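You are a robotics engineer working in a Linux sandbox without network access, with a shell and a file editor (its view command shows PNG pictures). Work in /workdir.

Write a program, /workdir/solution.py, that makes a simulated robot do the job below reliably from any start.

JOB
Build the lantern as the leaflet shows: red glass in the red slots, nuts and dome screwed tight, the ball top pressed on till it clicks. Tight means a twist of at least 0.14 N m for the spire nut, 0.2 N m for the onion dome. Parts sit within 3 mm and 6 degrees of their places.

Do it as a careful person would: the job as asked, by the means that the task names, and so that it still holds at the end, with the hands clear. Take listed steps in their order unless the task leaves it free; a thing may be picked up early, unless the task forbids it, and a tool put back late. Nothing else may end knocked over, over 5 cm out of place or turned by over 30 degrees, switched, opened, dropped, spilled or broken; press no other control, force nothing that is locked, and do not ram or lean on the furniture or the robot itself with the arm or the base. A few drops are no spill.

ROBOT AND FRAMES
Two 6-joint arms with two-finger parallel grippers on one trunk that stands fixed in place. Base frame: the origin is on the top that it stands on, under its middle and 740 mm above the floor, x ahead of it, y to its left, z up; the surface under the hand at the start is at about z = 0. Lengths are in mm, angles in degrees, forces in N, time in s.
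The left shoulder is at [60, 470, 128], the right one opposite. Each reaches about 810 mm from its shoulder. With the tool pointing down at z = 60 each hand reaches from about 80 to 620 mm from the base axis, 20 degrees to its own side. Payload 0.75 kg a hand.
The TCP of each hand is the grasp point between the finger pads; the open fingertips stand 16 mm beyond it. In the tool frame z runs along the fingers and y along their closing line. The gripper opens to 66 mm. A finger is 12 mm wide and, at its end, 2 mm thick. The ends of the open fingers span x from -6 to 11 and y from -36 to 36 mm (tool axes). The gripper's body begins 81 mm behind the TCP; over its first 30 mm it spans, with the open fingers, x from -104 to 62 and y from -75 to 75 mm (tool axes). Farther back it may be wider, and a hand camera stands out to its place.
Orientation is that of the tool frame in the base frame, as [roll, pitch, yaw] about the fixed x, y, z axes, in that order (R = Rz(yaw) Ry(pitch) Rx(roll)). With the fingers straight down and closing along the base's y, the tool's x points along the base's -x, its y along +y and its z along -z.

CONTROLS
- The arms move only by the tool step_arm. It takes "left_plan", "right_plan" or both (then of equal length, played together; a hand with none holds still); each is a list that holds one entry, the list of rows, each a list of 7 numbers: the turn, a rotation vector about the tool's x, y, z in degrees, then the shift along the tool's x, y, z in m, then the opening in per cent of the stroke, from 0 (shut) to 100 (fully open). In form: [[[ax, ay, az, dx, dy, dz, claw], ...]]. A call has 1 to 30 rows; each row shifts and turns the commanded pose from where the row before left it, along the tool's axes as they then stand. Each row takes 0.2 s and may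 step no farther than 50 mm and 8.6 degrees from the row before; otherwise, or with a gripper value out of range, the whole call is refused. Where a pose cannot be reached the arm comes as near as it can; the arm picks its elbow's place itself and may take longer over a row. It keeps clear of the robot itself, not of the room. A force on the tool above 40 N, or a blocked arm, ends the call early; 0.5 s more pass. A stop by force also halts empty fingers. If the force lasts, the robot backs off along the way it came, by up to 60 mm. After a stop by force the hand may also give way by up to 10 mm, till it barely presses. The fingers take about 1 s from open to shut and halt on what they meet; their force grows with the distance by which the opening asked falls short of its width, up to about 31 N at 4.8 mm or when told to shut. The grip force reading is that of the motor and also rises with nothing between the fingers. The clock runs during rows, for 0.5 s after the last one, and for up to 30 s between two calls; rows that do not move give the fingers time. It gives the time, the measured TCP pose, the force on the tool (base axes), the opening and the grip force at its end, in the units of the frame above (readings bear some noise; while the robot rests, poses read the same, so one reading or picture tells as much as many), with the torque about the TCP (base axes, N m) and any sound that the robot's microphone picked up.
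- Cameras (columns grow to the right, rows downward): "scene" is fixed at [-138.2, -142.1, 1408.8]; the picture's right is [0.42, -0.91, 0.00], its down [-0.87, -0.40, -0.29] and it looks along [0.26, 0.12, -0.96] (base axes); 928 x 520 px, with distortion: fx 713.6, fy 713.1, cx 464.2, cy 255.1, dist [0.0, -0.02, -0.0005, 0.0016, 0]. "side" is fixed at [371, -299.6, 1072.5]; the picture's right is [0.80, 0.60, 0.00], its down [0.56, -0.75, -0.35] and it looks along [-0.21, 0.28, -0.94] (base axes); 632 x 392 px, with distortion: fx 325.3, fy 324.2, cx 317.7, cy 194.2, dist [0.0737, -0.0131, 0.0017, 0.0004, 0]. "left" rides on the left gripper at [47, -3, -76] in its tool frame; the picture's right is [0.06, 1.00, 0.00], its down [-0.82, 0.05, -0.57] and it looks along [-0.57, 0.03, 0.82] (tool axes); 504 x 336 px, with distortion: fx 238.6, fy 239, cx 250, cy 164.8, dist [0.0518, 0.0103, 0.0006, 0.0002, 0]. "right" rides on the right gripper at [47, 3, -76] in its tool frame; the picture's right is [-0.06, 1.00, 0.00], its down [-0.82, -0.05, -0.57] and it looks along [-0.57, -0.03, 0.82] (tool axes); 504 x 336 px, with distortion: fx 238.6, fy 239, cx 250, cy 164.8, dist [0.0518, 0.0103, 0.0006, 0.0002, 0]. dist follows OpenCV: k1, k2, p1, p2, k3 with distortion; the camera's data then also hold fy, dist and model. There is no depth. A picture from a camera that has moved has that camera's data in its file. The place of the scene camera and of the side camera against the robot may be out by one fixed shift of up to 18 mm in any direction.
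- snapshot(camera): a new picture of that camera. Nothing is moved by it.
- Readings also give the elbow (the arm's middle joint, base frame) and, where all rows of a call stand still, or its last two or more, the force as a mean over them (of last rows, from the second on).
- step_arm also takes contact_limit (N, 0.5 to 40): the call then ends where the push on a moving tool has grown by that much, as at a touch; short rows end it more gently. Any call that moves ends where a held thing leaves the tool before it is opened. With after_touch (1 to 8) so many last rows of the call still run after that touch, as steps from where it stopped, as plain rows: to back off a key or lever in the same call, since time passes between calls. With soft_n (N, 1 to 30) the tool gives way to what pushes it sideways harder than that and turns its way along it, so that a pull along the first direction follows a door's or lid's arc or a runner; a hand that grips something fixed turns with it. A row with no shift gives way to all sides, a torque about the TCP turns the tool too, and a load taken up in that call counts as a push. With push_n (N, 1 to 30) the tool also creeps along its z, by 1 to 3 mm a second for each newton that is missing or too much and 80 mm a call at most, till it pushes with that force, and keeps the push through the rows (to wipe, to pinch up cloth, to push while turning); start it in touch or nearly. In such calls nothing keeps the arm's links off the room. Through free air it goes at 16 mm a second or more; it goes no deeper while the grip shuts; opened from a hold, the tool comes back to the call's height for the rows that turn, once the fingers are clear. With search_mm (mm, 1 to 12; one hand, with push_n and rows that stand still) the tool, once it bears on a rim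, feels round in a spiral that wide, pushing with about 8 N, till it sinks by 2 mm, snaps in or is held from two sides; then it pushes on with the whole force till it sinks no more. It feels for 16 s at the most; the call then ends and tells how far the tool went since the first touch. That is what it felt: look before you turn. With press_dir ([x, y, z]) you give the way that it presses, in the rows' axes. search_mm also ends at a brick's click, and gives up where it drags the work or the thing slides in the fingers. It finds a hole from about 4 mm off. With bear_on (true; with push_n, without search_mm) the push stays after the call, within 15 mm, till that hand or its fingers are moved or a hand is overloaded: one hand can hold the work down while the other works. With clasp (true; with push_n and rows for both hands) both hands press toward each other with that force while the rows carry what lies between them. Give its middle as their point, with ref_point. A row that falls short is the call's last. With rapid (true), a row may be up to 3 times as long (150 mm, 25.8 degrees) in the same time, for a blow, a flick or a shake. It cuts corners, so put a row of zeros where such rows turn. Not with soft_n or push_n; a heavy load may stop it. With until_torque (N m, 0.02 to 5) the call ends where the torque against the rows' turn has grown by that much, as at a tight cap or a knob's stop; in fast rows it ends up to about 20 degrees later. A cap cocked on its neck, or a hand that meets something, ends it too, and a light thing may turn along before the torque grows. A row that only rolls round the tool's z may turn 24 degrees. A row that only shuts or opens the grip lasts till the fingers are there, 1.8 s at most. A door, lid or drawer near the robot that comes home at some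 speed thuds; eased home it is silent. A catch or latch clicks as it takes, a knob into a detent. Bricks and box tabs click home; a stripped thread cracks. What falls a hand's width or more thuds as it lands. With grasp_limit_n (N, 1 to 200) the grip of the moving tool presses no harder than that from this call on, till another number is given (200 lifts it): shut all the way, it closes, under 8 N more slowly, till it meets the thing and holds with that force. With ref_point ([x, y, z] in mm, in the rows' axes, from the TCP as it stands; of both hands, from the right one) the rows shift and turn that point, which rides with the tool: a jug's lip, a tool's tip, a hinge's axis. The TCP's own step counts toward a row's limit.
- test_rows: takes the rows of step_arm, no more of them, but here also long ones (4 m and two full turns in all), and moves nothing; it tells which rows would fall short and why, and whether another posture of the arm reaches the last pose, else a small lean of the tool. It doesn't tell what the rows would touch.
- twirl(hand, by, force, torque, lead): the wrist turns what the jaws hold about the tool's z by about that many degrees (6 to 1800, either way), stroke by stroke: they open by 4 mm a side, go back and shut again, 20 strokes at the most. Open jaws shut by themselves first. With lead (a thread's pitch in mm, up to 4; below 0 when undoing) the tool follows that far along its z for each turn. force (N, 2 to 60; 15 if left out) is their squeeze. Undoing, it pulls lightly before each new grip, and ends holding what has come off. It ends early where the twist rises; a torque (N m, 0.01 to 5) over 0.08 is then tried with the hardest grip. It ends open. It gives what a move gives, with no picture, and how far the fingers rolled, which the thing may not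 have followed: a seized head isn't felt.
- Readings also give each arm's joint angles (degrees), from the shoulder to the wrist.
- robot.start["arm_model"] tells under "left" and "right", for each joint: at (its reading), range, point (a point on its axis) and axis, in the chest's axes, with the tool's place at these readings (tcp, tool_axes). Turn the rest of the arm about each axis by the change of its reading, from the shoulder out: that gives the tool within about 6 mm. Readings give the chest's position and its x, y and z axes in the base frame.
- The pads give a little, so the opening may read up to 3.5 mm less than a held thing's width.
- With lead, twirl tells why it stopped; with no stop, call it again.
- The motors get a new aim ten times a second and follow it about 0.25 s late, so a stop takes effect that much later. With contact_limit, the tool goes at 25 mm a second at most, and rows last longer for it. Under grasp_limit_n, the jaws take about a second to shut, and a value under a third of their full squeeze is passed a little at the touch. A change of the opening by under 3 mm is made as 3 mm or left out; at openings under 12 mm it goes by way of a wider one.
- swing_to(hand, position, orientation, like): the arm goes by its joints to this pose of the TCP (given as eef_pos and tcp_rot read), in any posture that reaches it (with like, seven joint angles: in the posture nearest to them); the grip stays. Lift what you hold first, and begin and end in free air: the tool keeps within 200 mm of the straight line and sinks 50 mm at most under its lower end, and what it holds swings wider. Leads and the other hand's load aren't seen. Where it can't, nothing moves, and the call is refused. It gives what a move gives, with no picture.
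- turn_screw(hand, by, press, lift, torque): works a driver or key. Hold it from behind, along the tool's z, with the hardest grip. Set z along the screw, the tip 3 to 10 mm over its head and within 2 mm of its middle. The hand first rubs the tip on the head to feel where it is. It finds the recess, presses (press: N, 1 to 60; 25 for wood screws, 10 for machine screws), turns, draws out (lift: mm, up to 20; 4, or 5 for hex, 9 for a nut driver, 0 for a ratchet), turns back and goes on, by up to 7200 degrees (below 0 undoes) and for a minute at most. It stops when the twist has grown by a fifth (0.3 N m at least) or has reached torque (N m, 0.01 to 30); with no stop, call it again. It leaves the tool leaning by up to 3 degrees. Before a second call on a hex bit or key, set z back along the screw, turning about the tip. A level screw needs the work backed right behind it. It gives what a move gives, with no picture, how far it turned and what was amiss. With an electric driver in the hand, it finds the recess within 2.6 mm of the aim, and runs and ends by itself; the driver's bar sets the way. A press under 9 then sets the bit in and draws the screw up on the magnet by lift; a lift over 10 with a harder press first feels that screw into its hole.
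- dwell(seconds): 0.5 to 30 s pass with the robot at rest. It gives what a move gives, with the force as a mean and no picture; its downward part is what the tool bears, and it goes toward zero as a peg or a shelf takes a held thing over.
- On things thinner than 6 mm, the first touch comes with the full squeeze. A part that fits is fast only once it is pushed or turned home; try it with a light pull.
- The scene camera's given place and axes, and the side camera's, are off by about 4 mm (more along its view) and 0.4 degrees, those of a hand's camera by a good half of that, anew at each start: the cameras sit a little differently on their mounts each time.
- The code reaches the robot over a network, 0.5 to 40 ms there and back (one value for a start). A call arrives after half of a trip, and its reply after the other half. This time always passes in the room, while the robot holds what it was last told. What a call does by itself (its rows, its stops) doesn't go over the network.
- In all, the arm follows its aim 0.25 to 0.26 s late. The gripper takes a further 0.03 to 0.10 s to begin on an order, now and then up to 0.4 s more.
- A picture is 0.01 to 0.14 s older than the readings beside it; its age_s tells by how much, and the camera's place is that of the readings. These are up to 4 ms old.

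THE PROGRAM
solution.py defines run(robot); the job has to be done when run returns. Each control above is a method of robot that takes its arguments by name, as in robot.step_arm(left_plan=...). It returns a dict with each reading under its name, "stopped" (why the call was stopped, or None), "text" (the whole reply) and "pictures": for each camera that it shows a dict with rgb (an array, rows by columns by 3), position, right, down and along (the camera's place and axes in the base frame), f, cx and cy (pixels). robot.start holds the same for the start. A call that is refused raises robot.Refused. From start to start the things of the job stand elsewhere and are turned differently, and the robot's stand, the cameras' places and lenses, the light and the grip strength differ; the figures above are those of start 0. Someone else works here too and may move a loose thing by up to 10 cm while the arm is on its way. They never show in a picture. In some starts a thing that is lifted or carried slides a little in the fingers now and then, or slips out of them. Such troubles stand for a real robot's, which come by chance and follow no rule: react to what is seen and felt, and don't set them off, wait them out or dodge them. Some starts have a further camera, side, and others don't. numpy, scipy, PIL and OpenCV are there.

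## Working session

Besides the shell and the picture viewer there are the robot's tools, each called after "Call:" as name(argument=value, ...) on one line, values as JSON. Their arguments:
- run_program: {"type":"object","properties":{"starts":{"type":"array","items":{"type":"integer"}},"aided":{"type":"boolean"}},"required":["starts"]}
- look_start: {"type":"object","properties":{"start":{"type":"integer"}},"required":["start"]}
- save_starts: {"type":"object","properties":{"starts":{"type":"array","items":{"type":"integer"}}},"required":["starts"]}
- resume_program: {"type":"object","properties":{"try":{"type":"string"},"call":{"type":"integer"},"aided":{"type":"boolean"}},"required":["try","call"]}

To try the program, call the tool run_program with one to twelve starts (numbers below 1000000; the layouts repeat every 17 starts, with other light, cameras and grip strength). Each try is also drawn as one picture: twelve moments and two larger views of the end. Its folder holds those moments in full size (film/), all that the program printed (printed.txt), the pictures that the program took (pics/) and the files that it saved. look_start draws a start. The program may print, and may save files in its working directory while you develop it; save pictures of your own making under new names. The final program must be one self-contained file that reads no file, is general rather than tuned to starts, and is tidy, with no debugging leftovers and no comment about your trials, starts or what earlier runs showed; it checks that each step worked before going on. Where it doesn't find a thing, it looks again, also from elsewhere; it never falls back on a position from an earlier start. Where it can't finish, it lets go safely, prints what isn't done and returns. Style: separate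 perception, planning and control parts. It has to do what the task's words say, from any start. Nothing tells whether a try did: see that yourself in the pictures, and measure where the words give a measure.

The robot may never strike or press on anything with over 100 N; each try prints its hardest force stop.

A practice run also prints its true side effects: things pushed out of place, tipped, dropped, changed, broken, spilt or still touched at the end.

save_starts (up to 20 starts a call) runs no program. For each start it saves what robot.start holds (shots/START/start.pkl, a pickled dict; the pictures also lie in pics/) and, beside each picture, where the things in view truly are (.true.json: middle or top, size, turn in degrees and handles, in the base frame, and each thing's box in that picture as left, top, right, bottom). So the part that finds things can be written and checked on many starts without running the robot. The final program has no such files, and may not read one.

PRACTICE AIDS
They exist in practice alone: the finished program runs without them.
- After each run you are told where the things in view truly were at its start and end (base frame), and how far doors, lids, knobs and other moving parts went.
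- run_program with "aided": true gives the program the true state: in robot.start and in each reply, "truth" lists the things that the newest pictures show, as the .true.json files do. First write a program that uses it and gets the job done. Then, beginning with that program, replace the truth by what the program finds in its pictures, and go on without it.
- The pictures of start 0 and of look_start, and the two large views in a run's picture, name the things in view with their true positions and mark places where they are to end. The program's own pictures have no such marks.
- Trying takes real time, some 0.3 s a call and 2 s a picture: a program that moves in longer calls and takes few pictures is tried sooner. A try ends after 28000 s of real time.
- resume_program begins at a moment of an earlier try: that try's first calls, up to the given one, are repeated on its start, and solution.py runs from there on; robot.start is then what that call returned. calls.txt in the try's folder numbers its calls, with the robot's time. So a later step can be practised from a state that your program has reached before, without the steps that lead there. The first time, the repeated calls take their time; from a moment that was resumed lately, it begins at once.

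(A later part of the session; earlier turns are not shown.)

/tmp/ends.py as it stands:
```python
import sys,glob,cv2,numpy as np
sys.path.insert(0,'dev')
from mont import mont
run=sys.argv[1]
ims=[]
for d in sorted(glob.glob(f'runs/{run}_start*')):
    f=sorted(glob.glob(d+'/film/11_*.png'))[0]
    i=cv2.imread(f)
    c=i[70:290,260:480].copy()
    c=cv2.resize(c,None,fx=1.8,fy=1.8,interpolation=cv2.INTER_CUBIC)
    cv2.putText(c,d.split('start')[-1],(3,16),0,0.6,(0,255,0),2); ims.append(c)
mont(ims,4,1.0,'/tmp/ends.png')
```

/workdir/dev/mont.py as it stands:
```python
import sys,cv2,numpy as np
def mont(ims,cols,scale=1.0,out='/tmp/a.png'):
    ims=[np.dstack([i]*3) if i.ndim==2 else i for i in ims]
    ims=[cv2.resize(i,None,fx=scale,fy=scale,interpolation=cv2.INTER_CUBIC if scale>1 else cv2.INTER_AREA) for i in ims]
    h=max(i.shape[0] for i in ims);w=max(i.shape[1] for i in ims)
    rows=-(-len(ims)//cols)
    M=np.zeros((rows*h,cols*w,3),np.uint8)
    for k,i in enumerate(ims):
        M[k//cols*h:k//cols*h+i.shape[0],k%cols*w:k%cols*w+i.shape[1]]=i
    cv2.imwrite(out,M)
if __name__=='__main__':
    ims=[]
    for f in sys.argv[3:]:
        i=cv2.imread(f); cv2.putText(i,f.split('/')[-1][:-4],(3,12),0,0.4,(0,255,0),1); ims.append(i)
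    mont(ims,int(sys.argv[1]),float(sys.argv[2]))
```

Call:
run_program(starts=[170,172,174,175,176,177,178,179,180,181,182,183])

```text
start 170: the program ran to its end; ended at 1478 s after 1172 calls; force stops 0; side effects: none; picture: runs/059_start170/film.png
truly, at the start (base frame, mm): lantern base middle [316.0, 15.0, 63.0], turned 88.0 degrees; candle socket middle [166.0, 47.0, 14.0], turned 5.0 degrees; short candle middle [419.0, -112.0, 29.0], turned 112.0 degrees; lantern column middle [184.0, 370.0, 60.0], turned -110.0 degrees; pierced brass panel middle [288.0, 449.0, 59.0], turned -29.0 degrees; lantern column middle [167.0, 323.0, 60.0], turned -110.0 degrees; red glass panel middle [292.0, 299.0, 59.0], turned -29.0 degrees; lantern column middle [150.0, 276.0, 60.0], turned -110.0 degrees; pierced brass panel middle [290.0, 399.0, 59.0], turned -29.0 degrees; lantern column middle [133.0, 229.0, 60.0], turned -110.0 degrees; red glass panel middle [293.0, 249.0, 59.0], turned -29.0 degrees; lantern column middle [116.0, 182.0, 60.0], turned -110.0 degrees; pierced brass panel middle [291.0, 349.0, 59.0], turned -29.0 degrees; lantern column middle [99.0, 135.0, 60.0], turned -110.0 degrees; red glass panel middle [294.0, 199.0, 59.0], turned -29.0 degrees; lantern roof middle [272.0, -191.0, 14.0], turned -112.0 degrees
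truly, at the end (base frame, mm): lantern base middle [311.0, 18.0, 63.0], turned 88.0 degrees; candle socket middle [311.0, 18.0, 30.0], turned 35.0 degrees; lantern column middle [258.0, 50.0, 64.0], turned -136.0 degrees; pierced brass panel middle [283.0, 66.0, 63.0], turned -152.0 degrees; lantern column middle [312.0, 79.0, 64.0], turned -129.0 degrees; red glass panel middle [257.0, 18.0, 63.0], turned -92.0 degrees; lantern column middle [257.0, -12.0, 64.0], turned -107.0 degrees; pierced brass panel middle [284.0, -29.0, 63.0], turned -32.0 degrees; lantern column middle [366.0, 48.0, 64.0], turned -77.0 degrees; red glass panel middle [340.0, 63.0, 63.0], turned -31.0 degrees; lantern column middle [309.0, -45.0, 64.0], turned -151.0 degrees; pierced brass panel middle [365.0, 15.0, 63.0], turned -91.0 degrees; lantern column middle [364.0, -15.0, 64.0], turned -165.0 degrees; red glass panel middle [337.0, -29.0, 63.0], turned -151.0 degrees; lantern roof middle [311.0, 18.0, 126.0], turned -32.0 degrees; spire nut middle [258.0, 50.0, 129.0], turned -98.0 degrees
Trouble: the panel is not where it was put.
The lantern is built.

start 172: the program ran to its end; ended at 1535 s after 1181 calls; force stops 1, the hardest at 40 N; side effects: none; picture: runs/059_start172/film.png
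truly, at the start (base frame, mm): lantern base middle [266.0, -19.0, 63.0], turned -93.0 degrees; candle socket middle [398.0, -93.0, 14.0], turned 98.0 degrees; short candle middle [165.0, -350.0, 29.0], turned -128.0 degrees; lantern column middle [248.0, 364.0, 60.0], turned -80.0 degrees; pierced brass panel middle [377.0, 369.0, 59.0], turned -29.0 degrees; lantern column middle [257.0, 314.0, 60.0], turned -80.0 degrees; red glass panel middle [379.0, 219.0, 59.0], turned -29.0 degrees; lantern column middle [266.0, 265.0, 60.0], turned -80.0 degrees; pierced brass panel middle [377.0, 319.0, 59.0], turned -29.0 degrees; lantern column middle [275.0, 216.0, 60.0], turned -80.0 degrees; red glass panel middle [379.0, 169.0, 59.0], turned -29.0 degrees; lantern column middle [284.0, 167.0, 60.0], turned -80.0 degrees; pierced brass panel middle [378.0, 269.0, 59.0], turned -29.0 degrees; lantern column middle [293.0, 118.0, 60.0], turned -80.0 degrees; red glass panel middle [380.0, 119.0, 59.0], turned -29.0 degrees; lantern roof middle [301.0, -295.0, 14.0], turned -89.0 degrees
truly, at the end (base frame, mm): lantern base middle [263.0, -17.0, 63.0], turned -97.0 degrees; candle socket middle [263.0, -17.0, 30.0], turned 134.0 degrees; short candle middle [263.0, -16.0, 57.0], turned -117.0 degrees; lantern column middle [270.0, 45.0, 64.0], turned -112.0 degrees; pierced brass panel middle [294.0, 26.0, 63.0], turned -37.0 degrees; lantern column middle [214.0, 21.0, 64.0], turned -121.0 degrees; red glass panel middle [242.0, 32.0, 63.0], turned 22.0 degrees; lantern column middle [320.0, 7.0, 64.0], turned -97.0 degrees; pierced brass panel middle [209.0, -10.0, 63.0], turned -98.0 degrees; lantern column middle [205.0, -42.0, 64.0], turned -111.0 degrees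; red glass panel middle [316.0, -24.0, 63.0], turned -97.0 degrees; lantern column middle [312.0, -55.0, 64.0], turned -68.0 degrees; pierced brass panel middle [286.0, -69.0, 63.0], turned -157.0 degrees; lantern column middle [255.0, -79.0, 64.0], turned -97.0 degrees; red glass panel middle [228.0, -62.0, 63.0], turned -37.0 degrees; lantern roof middle [263.0, -16.0, 126.0], turned -97.0 degrees
The left arm stopped: stopped in row 6 (left hand): the held thing left the tool; the commanded pose is now the measured one
Trouble: the left arm was stopped on its way.
The left arm stopped: stopped in row 2 (left hand): the force on the tool passed its limit at 40 N (the readings are from after the stop); the commanded pose is now the measured one
Trouble: the left wrist was stopped.
The lantern is built.

start 174: the program ran to its end; ended at 1510 s after 1201 calls; force stops 0; side effects: none; picture: runs/059_start174/film.png
truly, at the start (base frame, mm): lantern base middle [287.0, -30.0, 63.0], turned -90.0 degrees; candle socket middle [410.0, -54.0, 14.0], turned -37.0 degrees; short candle middle [470.0, -367.0, 29.0], turned 70.0 degrees; lantern column middle [255.0, 371.0, 60.0], turned -87.0 degrees; pierced brass panel middle [448.0, 321.0, 59.0], turned -29.0 degrees; lantern column middle [257.0, 321.0, 60.0], turned -87.0 degrees; red glass panel middle [451.0, 171.0, 59.0], turned -29.0 degrees; lantern column middle [260.0, 271.0, 60.0], turned -87.0 degrees; pierced brass panel middle [449.0, 271.0, 59.0], turned -29.0 degrees; lantern column middle [263.0, 221.0, 60.0], turned -87.0 degrees; red glass panel middle [453.0, 121.0, 59.0], turned -29.0 degrees; lantern column middle [265.0, 171.0, 60.0], turned -87.0 degrees; pierced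 brass panel middle [450.0, 221.0, 59.0], turned -29.0 degrees; lantern column middle [268.0, 121.0, 60.0], turned -87.0 degrees; red glass panel middle [454.0, 71.0, 59.0], turned -29.0 degrees; lantern roof middle [278.0, -294.0, 14.0], turned 57.0 degrees
truly, at the end (base frame, mm): lantern base middle [284.0, -37.0, 63.0], turned -92.0 degrees; candle socket middle [284.0, -37.0, 30.0], turned 35.0 degrees; short candle middle [284.0, -37.0, 57.0], turned 114.0 degrees; lantern column middle [285.0, 24.0, 64.0], turned -122.0 degrees; pierced brass panel middle [313.0, 8.0, 63.0], turned -32.0 degrees; lantern column middle [231.0, -5.0, 64.0], turned -124.0 degrees; red glass panel middle [257.0, 9.0, 63.0], turned -152.0 degrees; lantern column middle [339.0, -8.0, 64.0], turned -107.0 degrees; pierced brass panel middle [230.0, -36.0, 63.0], turned -92.0 degrees; lantern column middle [230.0, -67.0, 64.0], turned -107.0 degrees; red glass panel middle [340.0, -40.0, 63.0], turned -92.0 degrees; lantern column middle [337.0, -70.0, 64.0], turned -102.0 degrees; pierced brass panel middle [310.0, -84.0, 63.0], turned -152.0 degrees; lantern column middle [282.0, -99.0, 64.0], turned -106.0 degrees; lantern roof middle [284.0, -38.0, 126.0], turned 28.0 degrees; spire nut middle [337.0, -70.0, 129.0], turned 152.0 degrees
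Trouble: the panel is not where it was put.
The lantern is built.

start 175: the program ran to its end; ended at 1517 s after 1177 calls; force stops 0; side effects: none; picture: runs/059_start175/film.png
truly, at the start (base frame, mm): lantern base middle [247.0, -27.0, 63.0], turned -89.0 degrees; candle socket middle [512.0, -415.0, 14.0], turned 11.0 degrees; short candle middle [388.0, -121.0, 29.0], turned -100.0 degrees; lantern column middle [130.0, 351.0, 60.0], turned -62.0 degrees; pierced brass panel middle [373.0, 370.0, 59.0], turned -24.0 degrees; lantern column middle [153.0, 307.0, 60.0], turned -62.0 degrees; red glass panel middle [388.0, 221.0, 59.0], turned -24.0 degrees; lantern column middle [176.0, 263.0, 60.0], turned -62.0 degrees; pierced brass panel middle [378.0, 320.0, 59.0], turned -24.0 degrees; lantern column middle [199.0, 219.0, 60.0], turned -62.0 degrees; red glass panel middle [394.0, 171.0, 59.0], turned -24.0 degrees; lantern column middle [223.0, 174.0, 60.0], turned -62.0 degrees; pierced brass panel middle [383.0, 270.0, 59.0], turned -24.0 degrees; lantern column middle [246.0, 130.0, 60.0], turned -62.0 degrees; red glass panel middle [399.0, 121.0, 59.0], turned -24.0 degrees; lantern roof middle [261.0, -277.0, 14.0], turned -84.0 degrees
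truly, at the end (base frame, mm): lantern base middle [245.0, -24.0, 63.0], turned -87.0 degrees; candle socket middle [246.0, -23.0, 30.0], turned -32.0 degrees; lantern column middle [243.0, 38.0, 64.0], turned -8.0 degrees; pierced brass panel middle [270.0, 24.0, 63.0], turned -27.0 degrees; lantern column middle [190.0, 5.0, 64.0], turned -65.0 degrees; red glass panel middle [219.0, 20.0, 63.0], turned -147.0 degrees; lantern column middle [298.0, 9.0, 64.0], turned -55.0 degrees; pierced brass panel middle [192.0, -26.0, 63.0], turned -87.0 degrees; lantern column middle [193.0, -58.0, 64.0], turned -72.0 degrees; red glass panel middle [296.0, -21.0, 63.0], turned -87.0 degrees; lantern column middle [301.0, -52.0, 64.0], turned -57.0 degrees; pierced brass panel middle [275.0, -69.0, 63.0], turned -147.0 degrees; lantern column middle [249.0, -85.0, 64.0], turned -72.0 degrees; red glass panel middle [221.0, -72.0, 63.0], turned -27.0 degrees; lantern roof middle [246.0, -23.0, 126.0], turned -87.0 degrees; spire nut middle [301.0, -52.0, 129.0], turned -18.0 degrees
Trouble: the right arm has no clear way.
The left arm stopped: stopped in row 4 (left hand): the held thing left the tool; the commanded pose is now the measured one
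Trouble: the left arm was stopped on its way.
Trouble: the panel is not where it was put.
Trouble: the nut is not where it was.
The lantern is built.

start 176: the program ran to its end; ended at 1554 s after 1202 calls; force stops 0; side effects: none; picture: runs/059_start176/film.png
truly, at the start (base frame, mm): lantern base middle [287.0, -30.0, 63.0], turned -90.0 degrees; candle socket middle [472.0, -152.0, 14.0], turned -131.0 degrees; short candle middle [433.0, -59.0, 29.0], turned -93.0 degrees; lantern column middle [225.0, 409.0, 60.0], turned -97.0 degrees; pierced brass panel middle [331.0, 350.0, 59.0], turned -7.0 degrees; lantern column middle [219.0, 360.0, 60.0], turned -97.0 degrees; red glass panel middle [391.0, 212.0, 59.0], turned -7.0 degrees; lantern column middle [213.0, 310.0, 60.0], turned -97.0 degrees; pierced brass panel middle [351.0, 304.0, 59.0], turned -7.0 degrees; lantern column middle [207.0, 260.0, 60.0], turned -97.0 degrees; red glass panel middle [411.0, 167.0, 59.0], turned -7.0 degrees; lantern column middle [201.0, 211.0, 60.0], turned -97.0 degrees; pierced brass panel middle [371.0, 258.0, 59.0], turned -7.0 degrees; lantern column middle [194.0, 161.0, 60.0], turned -97.0 degrees; red glass panel middle [431.0, 121.0, 59.0], turned -7.0 degrees; lantern roof middle [234.0, -356.0, 14.0], turned 118.0 degrees
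truly, at the end (base frame, mm): lantern base middle [285.0, -32.0, 63.0], turned -91.0 degrees; candle socket middle [286.0, -31.0, 30.0], turned -131.0 degrees; short candle middle [286.0, -31.0, 57.0], turned -80.0 degrees; lantern column middle [286.0, 31.0, 64.0], turned -133.0 degrees; pierced brass panel middle [311.0, 16.0, 63.0], turned -31.0 degrees; lantern column middle [232.0, 0.0, 64.0], turned -136.0 degrees; red glass panel middle [259.0, 15.0, 63.0], turned 29.0 degrees; lantern column middle [340.0, -2.0, 64.0], turned -106.0 degrees; pierced brass panel middle [232.0, -31.0, 63.0], turned -91.0 degrees; lantern column middle [231.0, -62.0, 64.0], turned -121.0 degrees; red glass panel middle [336.0, -34.0, 63.0], turned -91.0 degrees; lantern column middle [339.0, -64.0, 64.0], turned -90.0 degrees; pierced brass panel middle [310.0, -79.0, 63.0], turned -150.0 degrees; lantern column middle [284.0, -94.0, 64.0], turned -105.0 degrees; red glass panel middle [258.0, -78.0, 63.0], turned -31.0 degrees; lantern roof middle [286.0, -31.0, 126.0], turned 149.0 degrees
Trouble: the panel is not where it was put.
Trouble: the right arm has no clear way.
Trouble: the right arm has no clear way.
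The lantern is built.

start 177: the program ran to its end; ended at 1391 s after 1093 calls; force stops 0; side effects: none; picture: runs/059_start177/film.png
truly, at the start (base frame, mm): lantern base middle [264.0, -9.0, 63.0], turned -105.0 degrees; candle socket middle [396.0, -276.0, 14.0], turned 180.0 degrees; short candle middle [136.0, 42.0, 29.0], turned 75.0 degrees; lantern column middle [192.0, 459.0, 60.0], turned -86.0 degrees; pierced brass panel middle [396.0, 432.0, 59.0], turned -35.0 degrees; lantern column middle [195.0, 409.0, 60.0], turned -86.0 degrees; red glass panel middle [383.0, 283.0, 59.0], turned -35.0 degrees; lantern column middle [199.0, 359.0, 60.0], turned -86.0 degrees; pierced brass panel middle [392.0, 382.0, 59.0], turned -35.0 degrees; lantern column middle [202.0, 309.0, 60.0], turned -86.0 degrees; red glass panel middle [379.0, 233.0, 59.0], turned -35.0 degrees; lantern column middle [205.0, 259.0, 60.0], turned -86.0 degrees; pierced brass panel middle [387.0, 332.0, 59.0], turned -35.0 degrees; lantern column middle [208.0, 209.0, 60.0], turned -86.0 degrees; red glass panel middle [374.0, 183.0, 59.0], turned -35.0 degrees; lantern roof middle [150.0, -308.0, 14.0], turned -107.0 degrees
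truly, at the end (base frame, mm): lantern base middle [263.0, -5.0, 63.0], turned -102.0 degrees; candle socket middle [262.0, -4.0, 30.0], turned -150.0 degrees; short candle middle [262.0, -4.0, 57.0], turned 47.0 degrees; lantern column middle [216.0, 36.0, 64.0], turned -111.0 degrees; pierced brass panel middle [208.0, 7.0, 63.0], turned -102.0 degrees; lantern column middle [275.0, 57.0, 64.0], turned -118.0 degrees; red glass panel middle [246.0, 47.0, 63.0], turned 19.0 degrees; lantern column middle [204.0, -25.0, 64.0], turned -118.0 degrees; pierced brass panel middle [297.0, 36.0, 63.0], turned -42.0 degrees; lantern column middle [322.0, 15.0, 64.0], turned -101.0 degrees; red glass panel middle [228.0, -45.0, 63.0], turned -42.0 degrees; lantern column middle [251.0, -66.0, 64.0], turned -102.0 degrees; pierced brass panel middle [280.0, -56.0, 63.0], turned -162.0 degrees; lantern column middle [309.0, -46.0, 64.0], turned -101.0 degrees; red glass panel middle [318.0, -15.0, 63.0], turned -102.0 degrees; lantern roof middle [263.0, -4.0, 126.0], turned 18.0 degrees
Trouble: the panel is not where it was put.
no arm can bring this nut to that place
The lantern is built.

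start 178: the program ran to its end; ended at 1361 s after 1114 calls; force stops 0; side effects: none; picture: runs/059_start178/film.png
truly, at the start (base frame, mm): lantern base middle [264.0, -51.0, 63.0], turned -108.0 degrees; candle socket middle [449.0, -252.0, 14.0], turned -155.0 degrees; short candle middle [419.0, -118.0, 29.0], turned 29.0 degrees; lantern column middle [268.0, 368.0, 60.0], turned -97.0 degrees; pierced brass panel middle [370.0, 376.0, 59.0], turned -33.0 degrees; lantern column middle [262.0, 318.0, 60.0], turned -97.0 degrees; red glass panel middle [363.0, 226.0, 59.0], turned -33.0 degrees; lantern column middle [257.0, 268.0, 60.0], turned -97.0 degrees; pierced brass panel middle [368.0, 326.0, 59.0], turned -33.0 degrees; lantern column middle [251.0, 219.0, 60.0], turned -97.0 degrees; red glass panel middle [361.0, 176.0, 59.0], turned -33.0 degrees; lantern column middle [245.0, 169.0, 60.0], turned -97.0 degrees; pierced brass panel middle [365.0, 276.0, 59.0], turned -33.0 degrees; lantern column middle [240.0, 119.0, 60.0], turned -97.0 degrees; red glass panel middle [358.0, 126.0, 59.0], turned -33.0 degrees; lantern roof middle [307.0, -429.0, 14.0], turned -74.0 degrees
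truly, at the end (base frame, mm): lantern base middle [263.0, -51.0, 63.0], turned -108.0 degrees; candle socket middle [264.0, -51.0, 30.0], turned -142.0 degrees; short candle middle [264.0, -52.0, 57.0], turned 28.0 degrees; lantern column middle [222.0, -6.0, 64.0], turned -153.0 degrees; pierced brass panel middle [215.0, -36.0, 63.0], turned -108.0 degrees; lantern column middle [283.0, 8.0, 64.0], turned -122.0 degrees; red glass panel middle [253.0, 2.0, 63.0], turned 12.0 degrees; lantern column middle [202.0, -64.0, 64.0], turned -123.0 degrees; pierced brass panel middle [304.0, -16.0, 63.0], turned -48.0 degrees; lantern column middle [325.0, -38.0, 64.0], turned -108.0 degrees; red glass panel middle [224.0, -88.0, 63.0], turned -48.0 degrees; lantern column middle [244.0, -110.0, 64.0], turned -125.0 degrees; pierced brass panel middle [275.0, -104.0, 63.0], turned -168.0 degrees; lantern column middle [305.0, -97.0, 64.0], turned -108.0 degrees; red glass panel middle [317.0, -69.0, 63.0], turned -108.0 degrees; lantern roof middle [264.0, -51.0, 126.0], turned 12.0 degrees
The lantern is built.

start 179: the program ran to its end; ended at 1489 s after 1130 calls; force stops 0; side effects: none; picture: runs/059_start179/film.png
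truly, at the start (base frame, mm): lantern base middle [209.0, 38.0, 63.0], turned -91.0 degrees; candle socket middle [59.0, -217.0, 14.0], turned -49.0 degrees; short candle middle [387.0, -124.0, 29.0], turned 2.0 degrees; lantern column middle [206.0, 444.0, 60.0], turned -90.0 degrees; pierced brass panel middle [297.0, 446.0, 59.0], turned -24.0 degrees; lantern column middle [206.0, 394.0, 60.0], turned -90.0 degrees; red glass panel middle [311.0, 297.0, 59.0], turned -24.0 degrees; lantern column middle [206.0, 344.0, 60.0], turned -90.0 degrees; pierced brass panel middle [301.0, 396.0, 59.0], turned -24.0 degrees; lantern column middle [205.0, 294.0, 60.0], turned -90.0 degrees; red glass panel middle [316.0, 247.0, 59.0], turned -24.0 degrees; lantern column middle [205.0, 244.0, 60.0], turned -90.0 degrees; pierced brass panel middle [306.0, 346.0, 59.0], turned -24.0 degrees; lantern column middle [205.0, 194.0, 60.0], turned -90.0 degrees; red glass panel middle [321.0, 197.0, 59.0], turned -24.0 degrees; lantern roof middle [269.0, -303.0, 14.0], turned 162.0 degrees
truly, at the end (base frame, mm): lantern base middle [209.0, 33.0, 63.0], turned -96.0 degrees; candle socket middle [209.0, 33.0, 30.0], turned -104.0 degrees; short candle middle [209.0, 33.0, 57.0], turned 41.0 degrees; lantern column middle [215.0, 94.0, 64.0], turned 174.0 degrees; pierced brass panel middle [241.0, 76.0, 63.0], turned -36.0 degrees; lantern column middle [158.0, 69.0, 64.0], turned -144.0 degrees; red glass panel middle [186.0, 81.0, 63.0], turned -156.0 degrees; lantern column middle [265.0, 58.0, 64.0], turned -112.0 degrees; pierced brass panel middle [155.0, 37.0, 63.0], turned -96.0 degrees; lantern column middle [152.0, 7.0, 64.0], turned -122.0 degrees; red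 glass panel middle [262.0, 25.0, 63.0], turned -96.0 degrees; lantern column middle [259.0, -4.0, 64.0], turned -97.0 degrees; pierced brass panel middle [230.0, -19.0, 63.0], turned -156.0 degrees; lantern column middle [202.0, -29.0, 64.0], turned -94.0 degrees; red glass panel middle [176.0, -10.0, 63.0], turned -36.0 degrees; lantern roof middle [209.0, 32.0, 126.0], turned -96.0 degrees
The right arm stopped: stopped in row 3 (right hand): the held thing left the tool; the commanded pose is now the measured one
Trouble: the socket is not in the right hand.
The right arm stopped: stopped in row 5 (right hand): the held thing left the tool; the commanded pose is now the measured one
Trouble: the right arm was stopped on its way.
Trouble: the nut is not on the lantern.
Stopped: can't find: nut.
Not fitted: dome, ball, nut

start 180: the program ran to its end; ended at 1427 s after 1094 calls; force stops 0; side effects: none; picture: runs/059_start180/film.png
truly, at the start (base frame, mm): lantern base middle [267.0, -23.0, 63.0], turned -92.0 degrees; candle socket middle [102.0, -137.0, 14.0], turned 112.0 degrees; short candle middle [474.0, -49.0, 29.0], turned 92.0 degrees; lantern column middle [255.0, 381.0, 60.0], turned -93.0 degrees; pierced brass panel middle [400.0, 298.0, 59.0], turned -29.0 degrees; lantern column middle [253.0, 331.0, 60.0], turned -93.0 degrees; red glass panel middle [403.0, 148.0, 59.0], turned -29.0 degrees; lantern column middle [250.0, 281.0, 60.0], turned -93.0 degrees; pierced brass panel middle [401.0, 248.0, 59.0], turned -29.0 degrees; lantern column middle [248.0, 231.0, 60.0], turned -93.0 degrees; red glass panel middle [404.0, 98.0, 59.0], turned -29.0 degrees; lantern column middle [246.0, 181.0, 60.0], turned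 -93.0 degrees; pierced brass panel middle [402.0, 198.0, 59.0], turned -29.0 degrees; lantern column middle [244.0, 131.0, 60.0], turned -93.0 degrees; red glass panel middle [405.0, 48.0, 59.0], turned -29.0 degrees; lantern roof middle [267.0, -448.0, 14.0], turned 1.0 degrees
truly, at the end (base frame, mm): lantern base middle [267.0, -21.0, 63.0], turned -92.0 degrees; candle socket middle [267.0, -21.0, 30.0], turned 119.0 degrees; short candle middle [267.0, -20.0, 57.0], turned 107.0 degrees; lantern column middle [268.0, 41.0, 64.0], turned -138.0 degrees; pierced brass panel middle [294.0, 26.0, 63.0], turned -32.0 degrees; lantern column middle [214.0, 11.0, 64.0], turned -137.0 degrees; red glass panel middle [240.0, 28.0, 63.0], turned 28.0 degrees; lantern column middle [321.0, 8.0, 64.0], turned -108.0 degrees; pierced brass panel middle [210.0, -19.0, 63.0], turned -92.0 degrees; lantern column middle [212.0, -51.0, 64.0], turned -122.0 degrees; red glass panel middle [320.0, -24.0, 63.0], turned -92.0 degrees; lantern column middle [319.0, -54.0, 64.0], turned -90.0 degrees; pierced brass panel middle [291.0, -66.0, 63.0], turned -152.0 degrees; lantern column middle [265.0, -83.0, 64.0], turned -106.0 degrees; red glass panel middle [238.0, -66.0, 63.0], turned -32.0 degrees; lantern roof middle [266.0, -21.0, 126.0], turned 28.0 degrees
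Trouble: the panel is not where it was put.
The lantern is built.

start 181: the program ran to its end; ended at 1564 s after 1261 calls; force stops 0; side effects: none; picture: runs/059_start181/film.png
truly, at the start (base frame, mm): lantern base middle [276.0, -49.0, 63.0], turned -82.0 degrees; candle socket middle [132.0, -223.0, 14.0], turned -175.0 degrees; short candle middle [436.0, -57.0, 29.0], turned 57.0 degrees; lantern column middle [181.0, 404.0, 60.0], turned -84.0 degrees; pierced brass panel middle [324.0, 408.0, 59.0], turned -31.0 degrees; lantern column middle [186.0, 354.0, 60.0], turned -84.0 degrees; red glass panel middle [322.0, 258.0, 59.0], turned -31.0 degrees; lantern column middle [191.0, 304.0, 60.0], turned -84.0 degrees; pierced brass panel middle [323.0, 358.0, 59.0], turned -31.0 degrees; lantern column middle [196.0, 254.0, 60.0], turned -84.0 degrees; red glass panel middle [322.0, 208.0, 59.0], turned -31.0 degrees; lantern column middle [201.0, 205.0, 60.0], turned -84.0 degrees; pierced brass panel middle [323.0, 308.0, 59.0], turned -31.0 degrees; lantern column middle [206.0, 155.0, 60.0], turned -84.0 degrees; red glass panel middle [321.0, 158.0, 59.0], turned -31.0 degrees; lantern roof middle [264.0, -408.0, 14.0], turned 56.0 degrees
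truly, at the end (base frame, mm): lantern base middle [275.0, -49.0, 63.0], turned -82.0 degrees; candle socket middle [275.0, -49.0, 30.0], turned -121.0 degrees; short candle middle [275.0, -49.0, 57.0], turned 82.0 degrees; lantern column middle [267.0, 12.0, 64.0], turned 156.0 degrees; pierced brass panel middle [295.0, 1.0, 63.0], turned -23.0 degrees; lantern column middle [217.0, -25.0, 64.0], turned -112.0 degrees; red glass panel middle [243.0, -6.0, 63.0], turned -142.0 degrees; lantern column middle [323.0, -12.0, 64.0], turned -98.0 degrees; pierced brass panel middle [221.0, -55.0, 63.0], turned -82.0 degrees; lantern column middle [226.0, -87.0, 64.0], turned -92.0 degrees; red glass panel middle [330.0, -42.0, 63.0], turned -82.0 degrees; lantern column middle [332.0, -73.0, 64.0], turned -82.0 degrees; pierced brass panel middle [308.0, -91.0, 63.0], turned 38.0 degrees; lantern column middle [284.0, -111.0, 64.0], turned -112.0 degrees; red glass panel middle [254.0, -99.0, 63.0], turned -22.0 degrees; lantern roof middle [274.0, -49.0, 126.0], turned 158.0 degrees
Trouble: the panel is not where it was put.
The right arm stopped: stopped in row 7 (right hand): the held thing left the tool; the commanded pose is now the measured one
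Trouble: the panel is not in the right hand.
The right arm stopped: stopped in row 6 (right hand): the held thing left the tool; the commanded pose is now the measured one
Trouble: the right arm was stopped on its way.
The lantern is built.

start 182: the program ran to its end; ended at 1352 s after 1098 calls; force stops 0; side effects: none; picture: runs/059_start182/film.png
truly, at the start (base frame, mm): lantern base middle [291.0, -51.0, 63.0], turned -90.0 degrees; candle socket middle [125.0, -321.0, 14.0], turned 51.0 degrees; short candle middle [517.0, -370.0, 29.0], turned 144.0 degrees; lantern column middle [145.0, 327.0, 60.0], turned -69.0 degrees; pierced brass panel middle [358.0, 390.0, 59.0], turned -18.0 degrees; lantern column middle [163.0, 281.0, 60.0], turned -69.0 degrees; red glass panel middle [389.0, 243.0, 59.0], turned -18.0 degrees; lantern column middle [181.0, 234.0, 60.0], turned -69.0 degrees; pierced brass panel middle [368.0, 341.0, 59.0], turned -18.0 degrees; lantern column middle [199.0, 187.0, 60.0], turned -69.0 degrees; red glass panel middle [399.0, 194.0, 59.0], turned -18.0 degrees; lantern column middle [217.0, 141.0, 60.0], turned -69.0 degrees; pierced brass panel middle [378.0, 292.0, 59.0], turned -18.0 degrees; lantern column middle [235.0, 94.0, 60.0], turned -69.0 degrees; red glass panel middle [409.0, 145.0, 59.0], turned -18.0 degrees; lantern roof middle [333.0, -287.0, 14.0], turned -87.0 degrees
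truly, at the end (base frame, mm): lantern base middle [283.0, -54.0, 63.0], turned -87.0 degrees; candle socket middle [283.0, -53.0, 30.0], turned 82.0 degrees; short candle middle [283.0, -53.0, 57.0], turned -165.0 degrees; lantern column middle [280.0, 8.0, 64.0], turned -58.0 degrees; pierced brass panel middle [306.0, -8.0, 63.0], turned -27.0 degrees; lantern column middle [228.0, -26.0, 64.0], turned -72.0 degrees; red glass panel middle [255.0, -8.0, 63.0], turned 33.0 degrees; lantern column middle [336.0, -21.0, 64.0], turned -57.0 degrees; pierced brass panel middle [229.0, -56.0, 63.0], turned -87.0 degrees; lantern column middle [231.0, -88.0, 64.0], turned -73.0 degrees; red glass panel middle [337.0, -53.0, 63.0], turned -87.0 degrees; lantern column middle [339.0, -83.0, 64.0], turned -88.0 degrees; pierced brass panel middle [312.0, -99.0, 63.0], turned -147.0 degrees; lantern column middle [286.0, -115.0, 64.0], turned -73.0 degrees; red glass panel middle [257.0, -104.0, 63.0], turned -27.0 degrees; lantern roof middle [283.0, -53.0, 126.0], turned -88.0 degrees
The lantern is built.

start 183: the program ran to its end; ended at 1386 s after 1099 calls; force stops 0; side effects: none; picture: runs/059_start183/film.png
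truly, at the start (base frame, mm): lantern base middle [229.0, -54.0, 63.0], turned -102.0 degrees; candle socket middle [558.0, -321.0, 14.0], turned 9.0 degrees; short candle middle [410.0, -6.0, 29.0], turned 93.0 degrees; lantern column middle [133.0, 337.0, 60.0], turned -98.0 degrees; pierced brass panel middle [343.0, 357.0, 59.0], turned -52.0 degrees; lantern column middle [126.0, 288.0, 60.0], turned -98.0 degrees; red glass panel middle [288.0, 218.0, 59.0], turned -52.0 degrees; lantern column middle [119.0, 238.0, 60.0], turned -98.0 degrees; pierced brass panel middle [325.0, 311.0, 59.0], turned -52.0 degrees; lantern column middle [112.0, 189.0, 60.0], turned -98.0 degrees; red glass panel middle [269.0, 172.0, 59.0], turned -52.0 degrees; lantern column middle [105.0, 139.0, 60.0], turned -98.0 degrees; pierced brass panel middle [306.0, 265.0, 59.0], turned -52.0 degrees; lantern column middle [98.0, 90.0, 60.0], turned -98.0 degrees; red glass panel middle [250.0, 125.0, 59.0], turned -52.0 degrees; lantern roof middle [247.0, -329.0, 14.0], turned -96.0 degrees
truly, at the end (base frame, mm): lantern base middle [229.0, -56.0, 63.0], turned -102.0 degrees; candle socket middle [229.0, -55.0, 30.0], turned 119.0 degrees; short candle middle [229.0, -55.0, 57.0], turned 83.0 degrees; lantern column middle [241.0, 5.0, 64.0], turned -162.0 degrees; pierced brass panel middle [265.0, -16.0, 63.0], turned -42.0 degrees; lantern column middle [183.0, -14.0, 64.0], turned -102.0 degrees; red glass panel middle [213.0, -5.0, 63.0], turned -162.0 degrees; lantern column middle [288.0, -36.0, 64.0], turned -87.0 degrees; pierced brass panel middle [176.0, -45.0, 63.0], turned -102.0 degrees; lantern column middle [170.0, -75.0, 64.0], turned -87.0 degrees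; red glass panel middle [281.0, -68.0, 63.0], turned -102.0 degrees; lantern column middle [275.0, -97.0, 64.0], turned -132.0 degrees; pierced brass panel middle [246.0, -107.0, 63.0], turned -162.0 degrees; lantern column middle [216.0, -117.0, 64.0], turned -162.0 degrees; red glass panel middle [194.0, -97.0, 63.0], turned -42.0 degrees; lantern roof middle [229.0, -55.0, 126.0], turned -102.0 degrees
Trouble: the nut is not where it was.
The lantern is built.
```

```bash
cd /workdir && python3 /tmp/ends.py 059; cmp solution.py runs/059_start183/solution.py && echo same; ls runs/059_start179/pics/*.png | sort -V | tail -100 | xargs -n1 basename | tr '\n' ' '; python3 dev/mont.py 6 0.62 $(ls runs/059_start179/pics/*.png | sort -V | tail -88 | head -30); cp /tmp/a.png /tmp/c179.png
```

```text
same
768_right.png 771_right.png 779_right.png 788_right.png 795_right.png 803_right.png 811_right.png 819_right.png 826_right.png 835_right.png 842_right.png 849_right.png 866_right.png 872_right.png 887_right.png 890_right.png 902_right.png 904_right.png 906_right.png 910_left.png 912_left.png 914_left.png 917_left.png 924_left.png 938_left.png 945_left.png 953_left.png 960_left.png 971_left.png 985_left.png 998_left.png 1007_left.png 1024_left.png 1027_left.png 1034_left.png 1049_left.png 1052_left.png 1054_left.png 1056_left.png 1058_left.png 1060_left.png 1063_left.png 1065_left.png 1067_left.png 1069_left.png 1071_left.png 1073_left.png 1075_left.png 1077_left.png 1080_right.png 1082_right.png 1084_right.png 1086_right.png 1088_right.png 1090_right.png 1092_right.png 1094_right.png 1096_right.png 1098_right.png 1101_left.png 1103_left.png 1105_left.png 1109_right.png 1111_right.png 1113_right.png 1116_left.png 1118_left.png 1120_left.png 1122_left.png 1124_left.png 1126_left.png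 1128_left.png 1130_left.png 1133_right.png 1135_right.png 1137_right.png 1139_right.png 1141_right.png 1143_right.png 1145_right.png 1147_right.png 1150_left.png 1152_left.png 1154_left.png 1158_left.png 1160_left.png 1162_left.png 1164_left.png 1166_left.png 1168_left.png 1170_left.png 1172_left.png 1175_right.png 1177_right.png 1179_right.png 1181_right.png 1183_right.png 1185_right.png 1187_right.png 1189_right.png 
```

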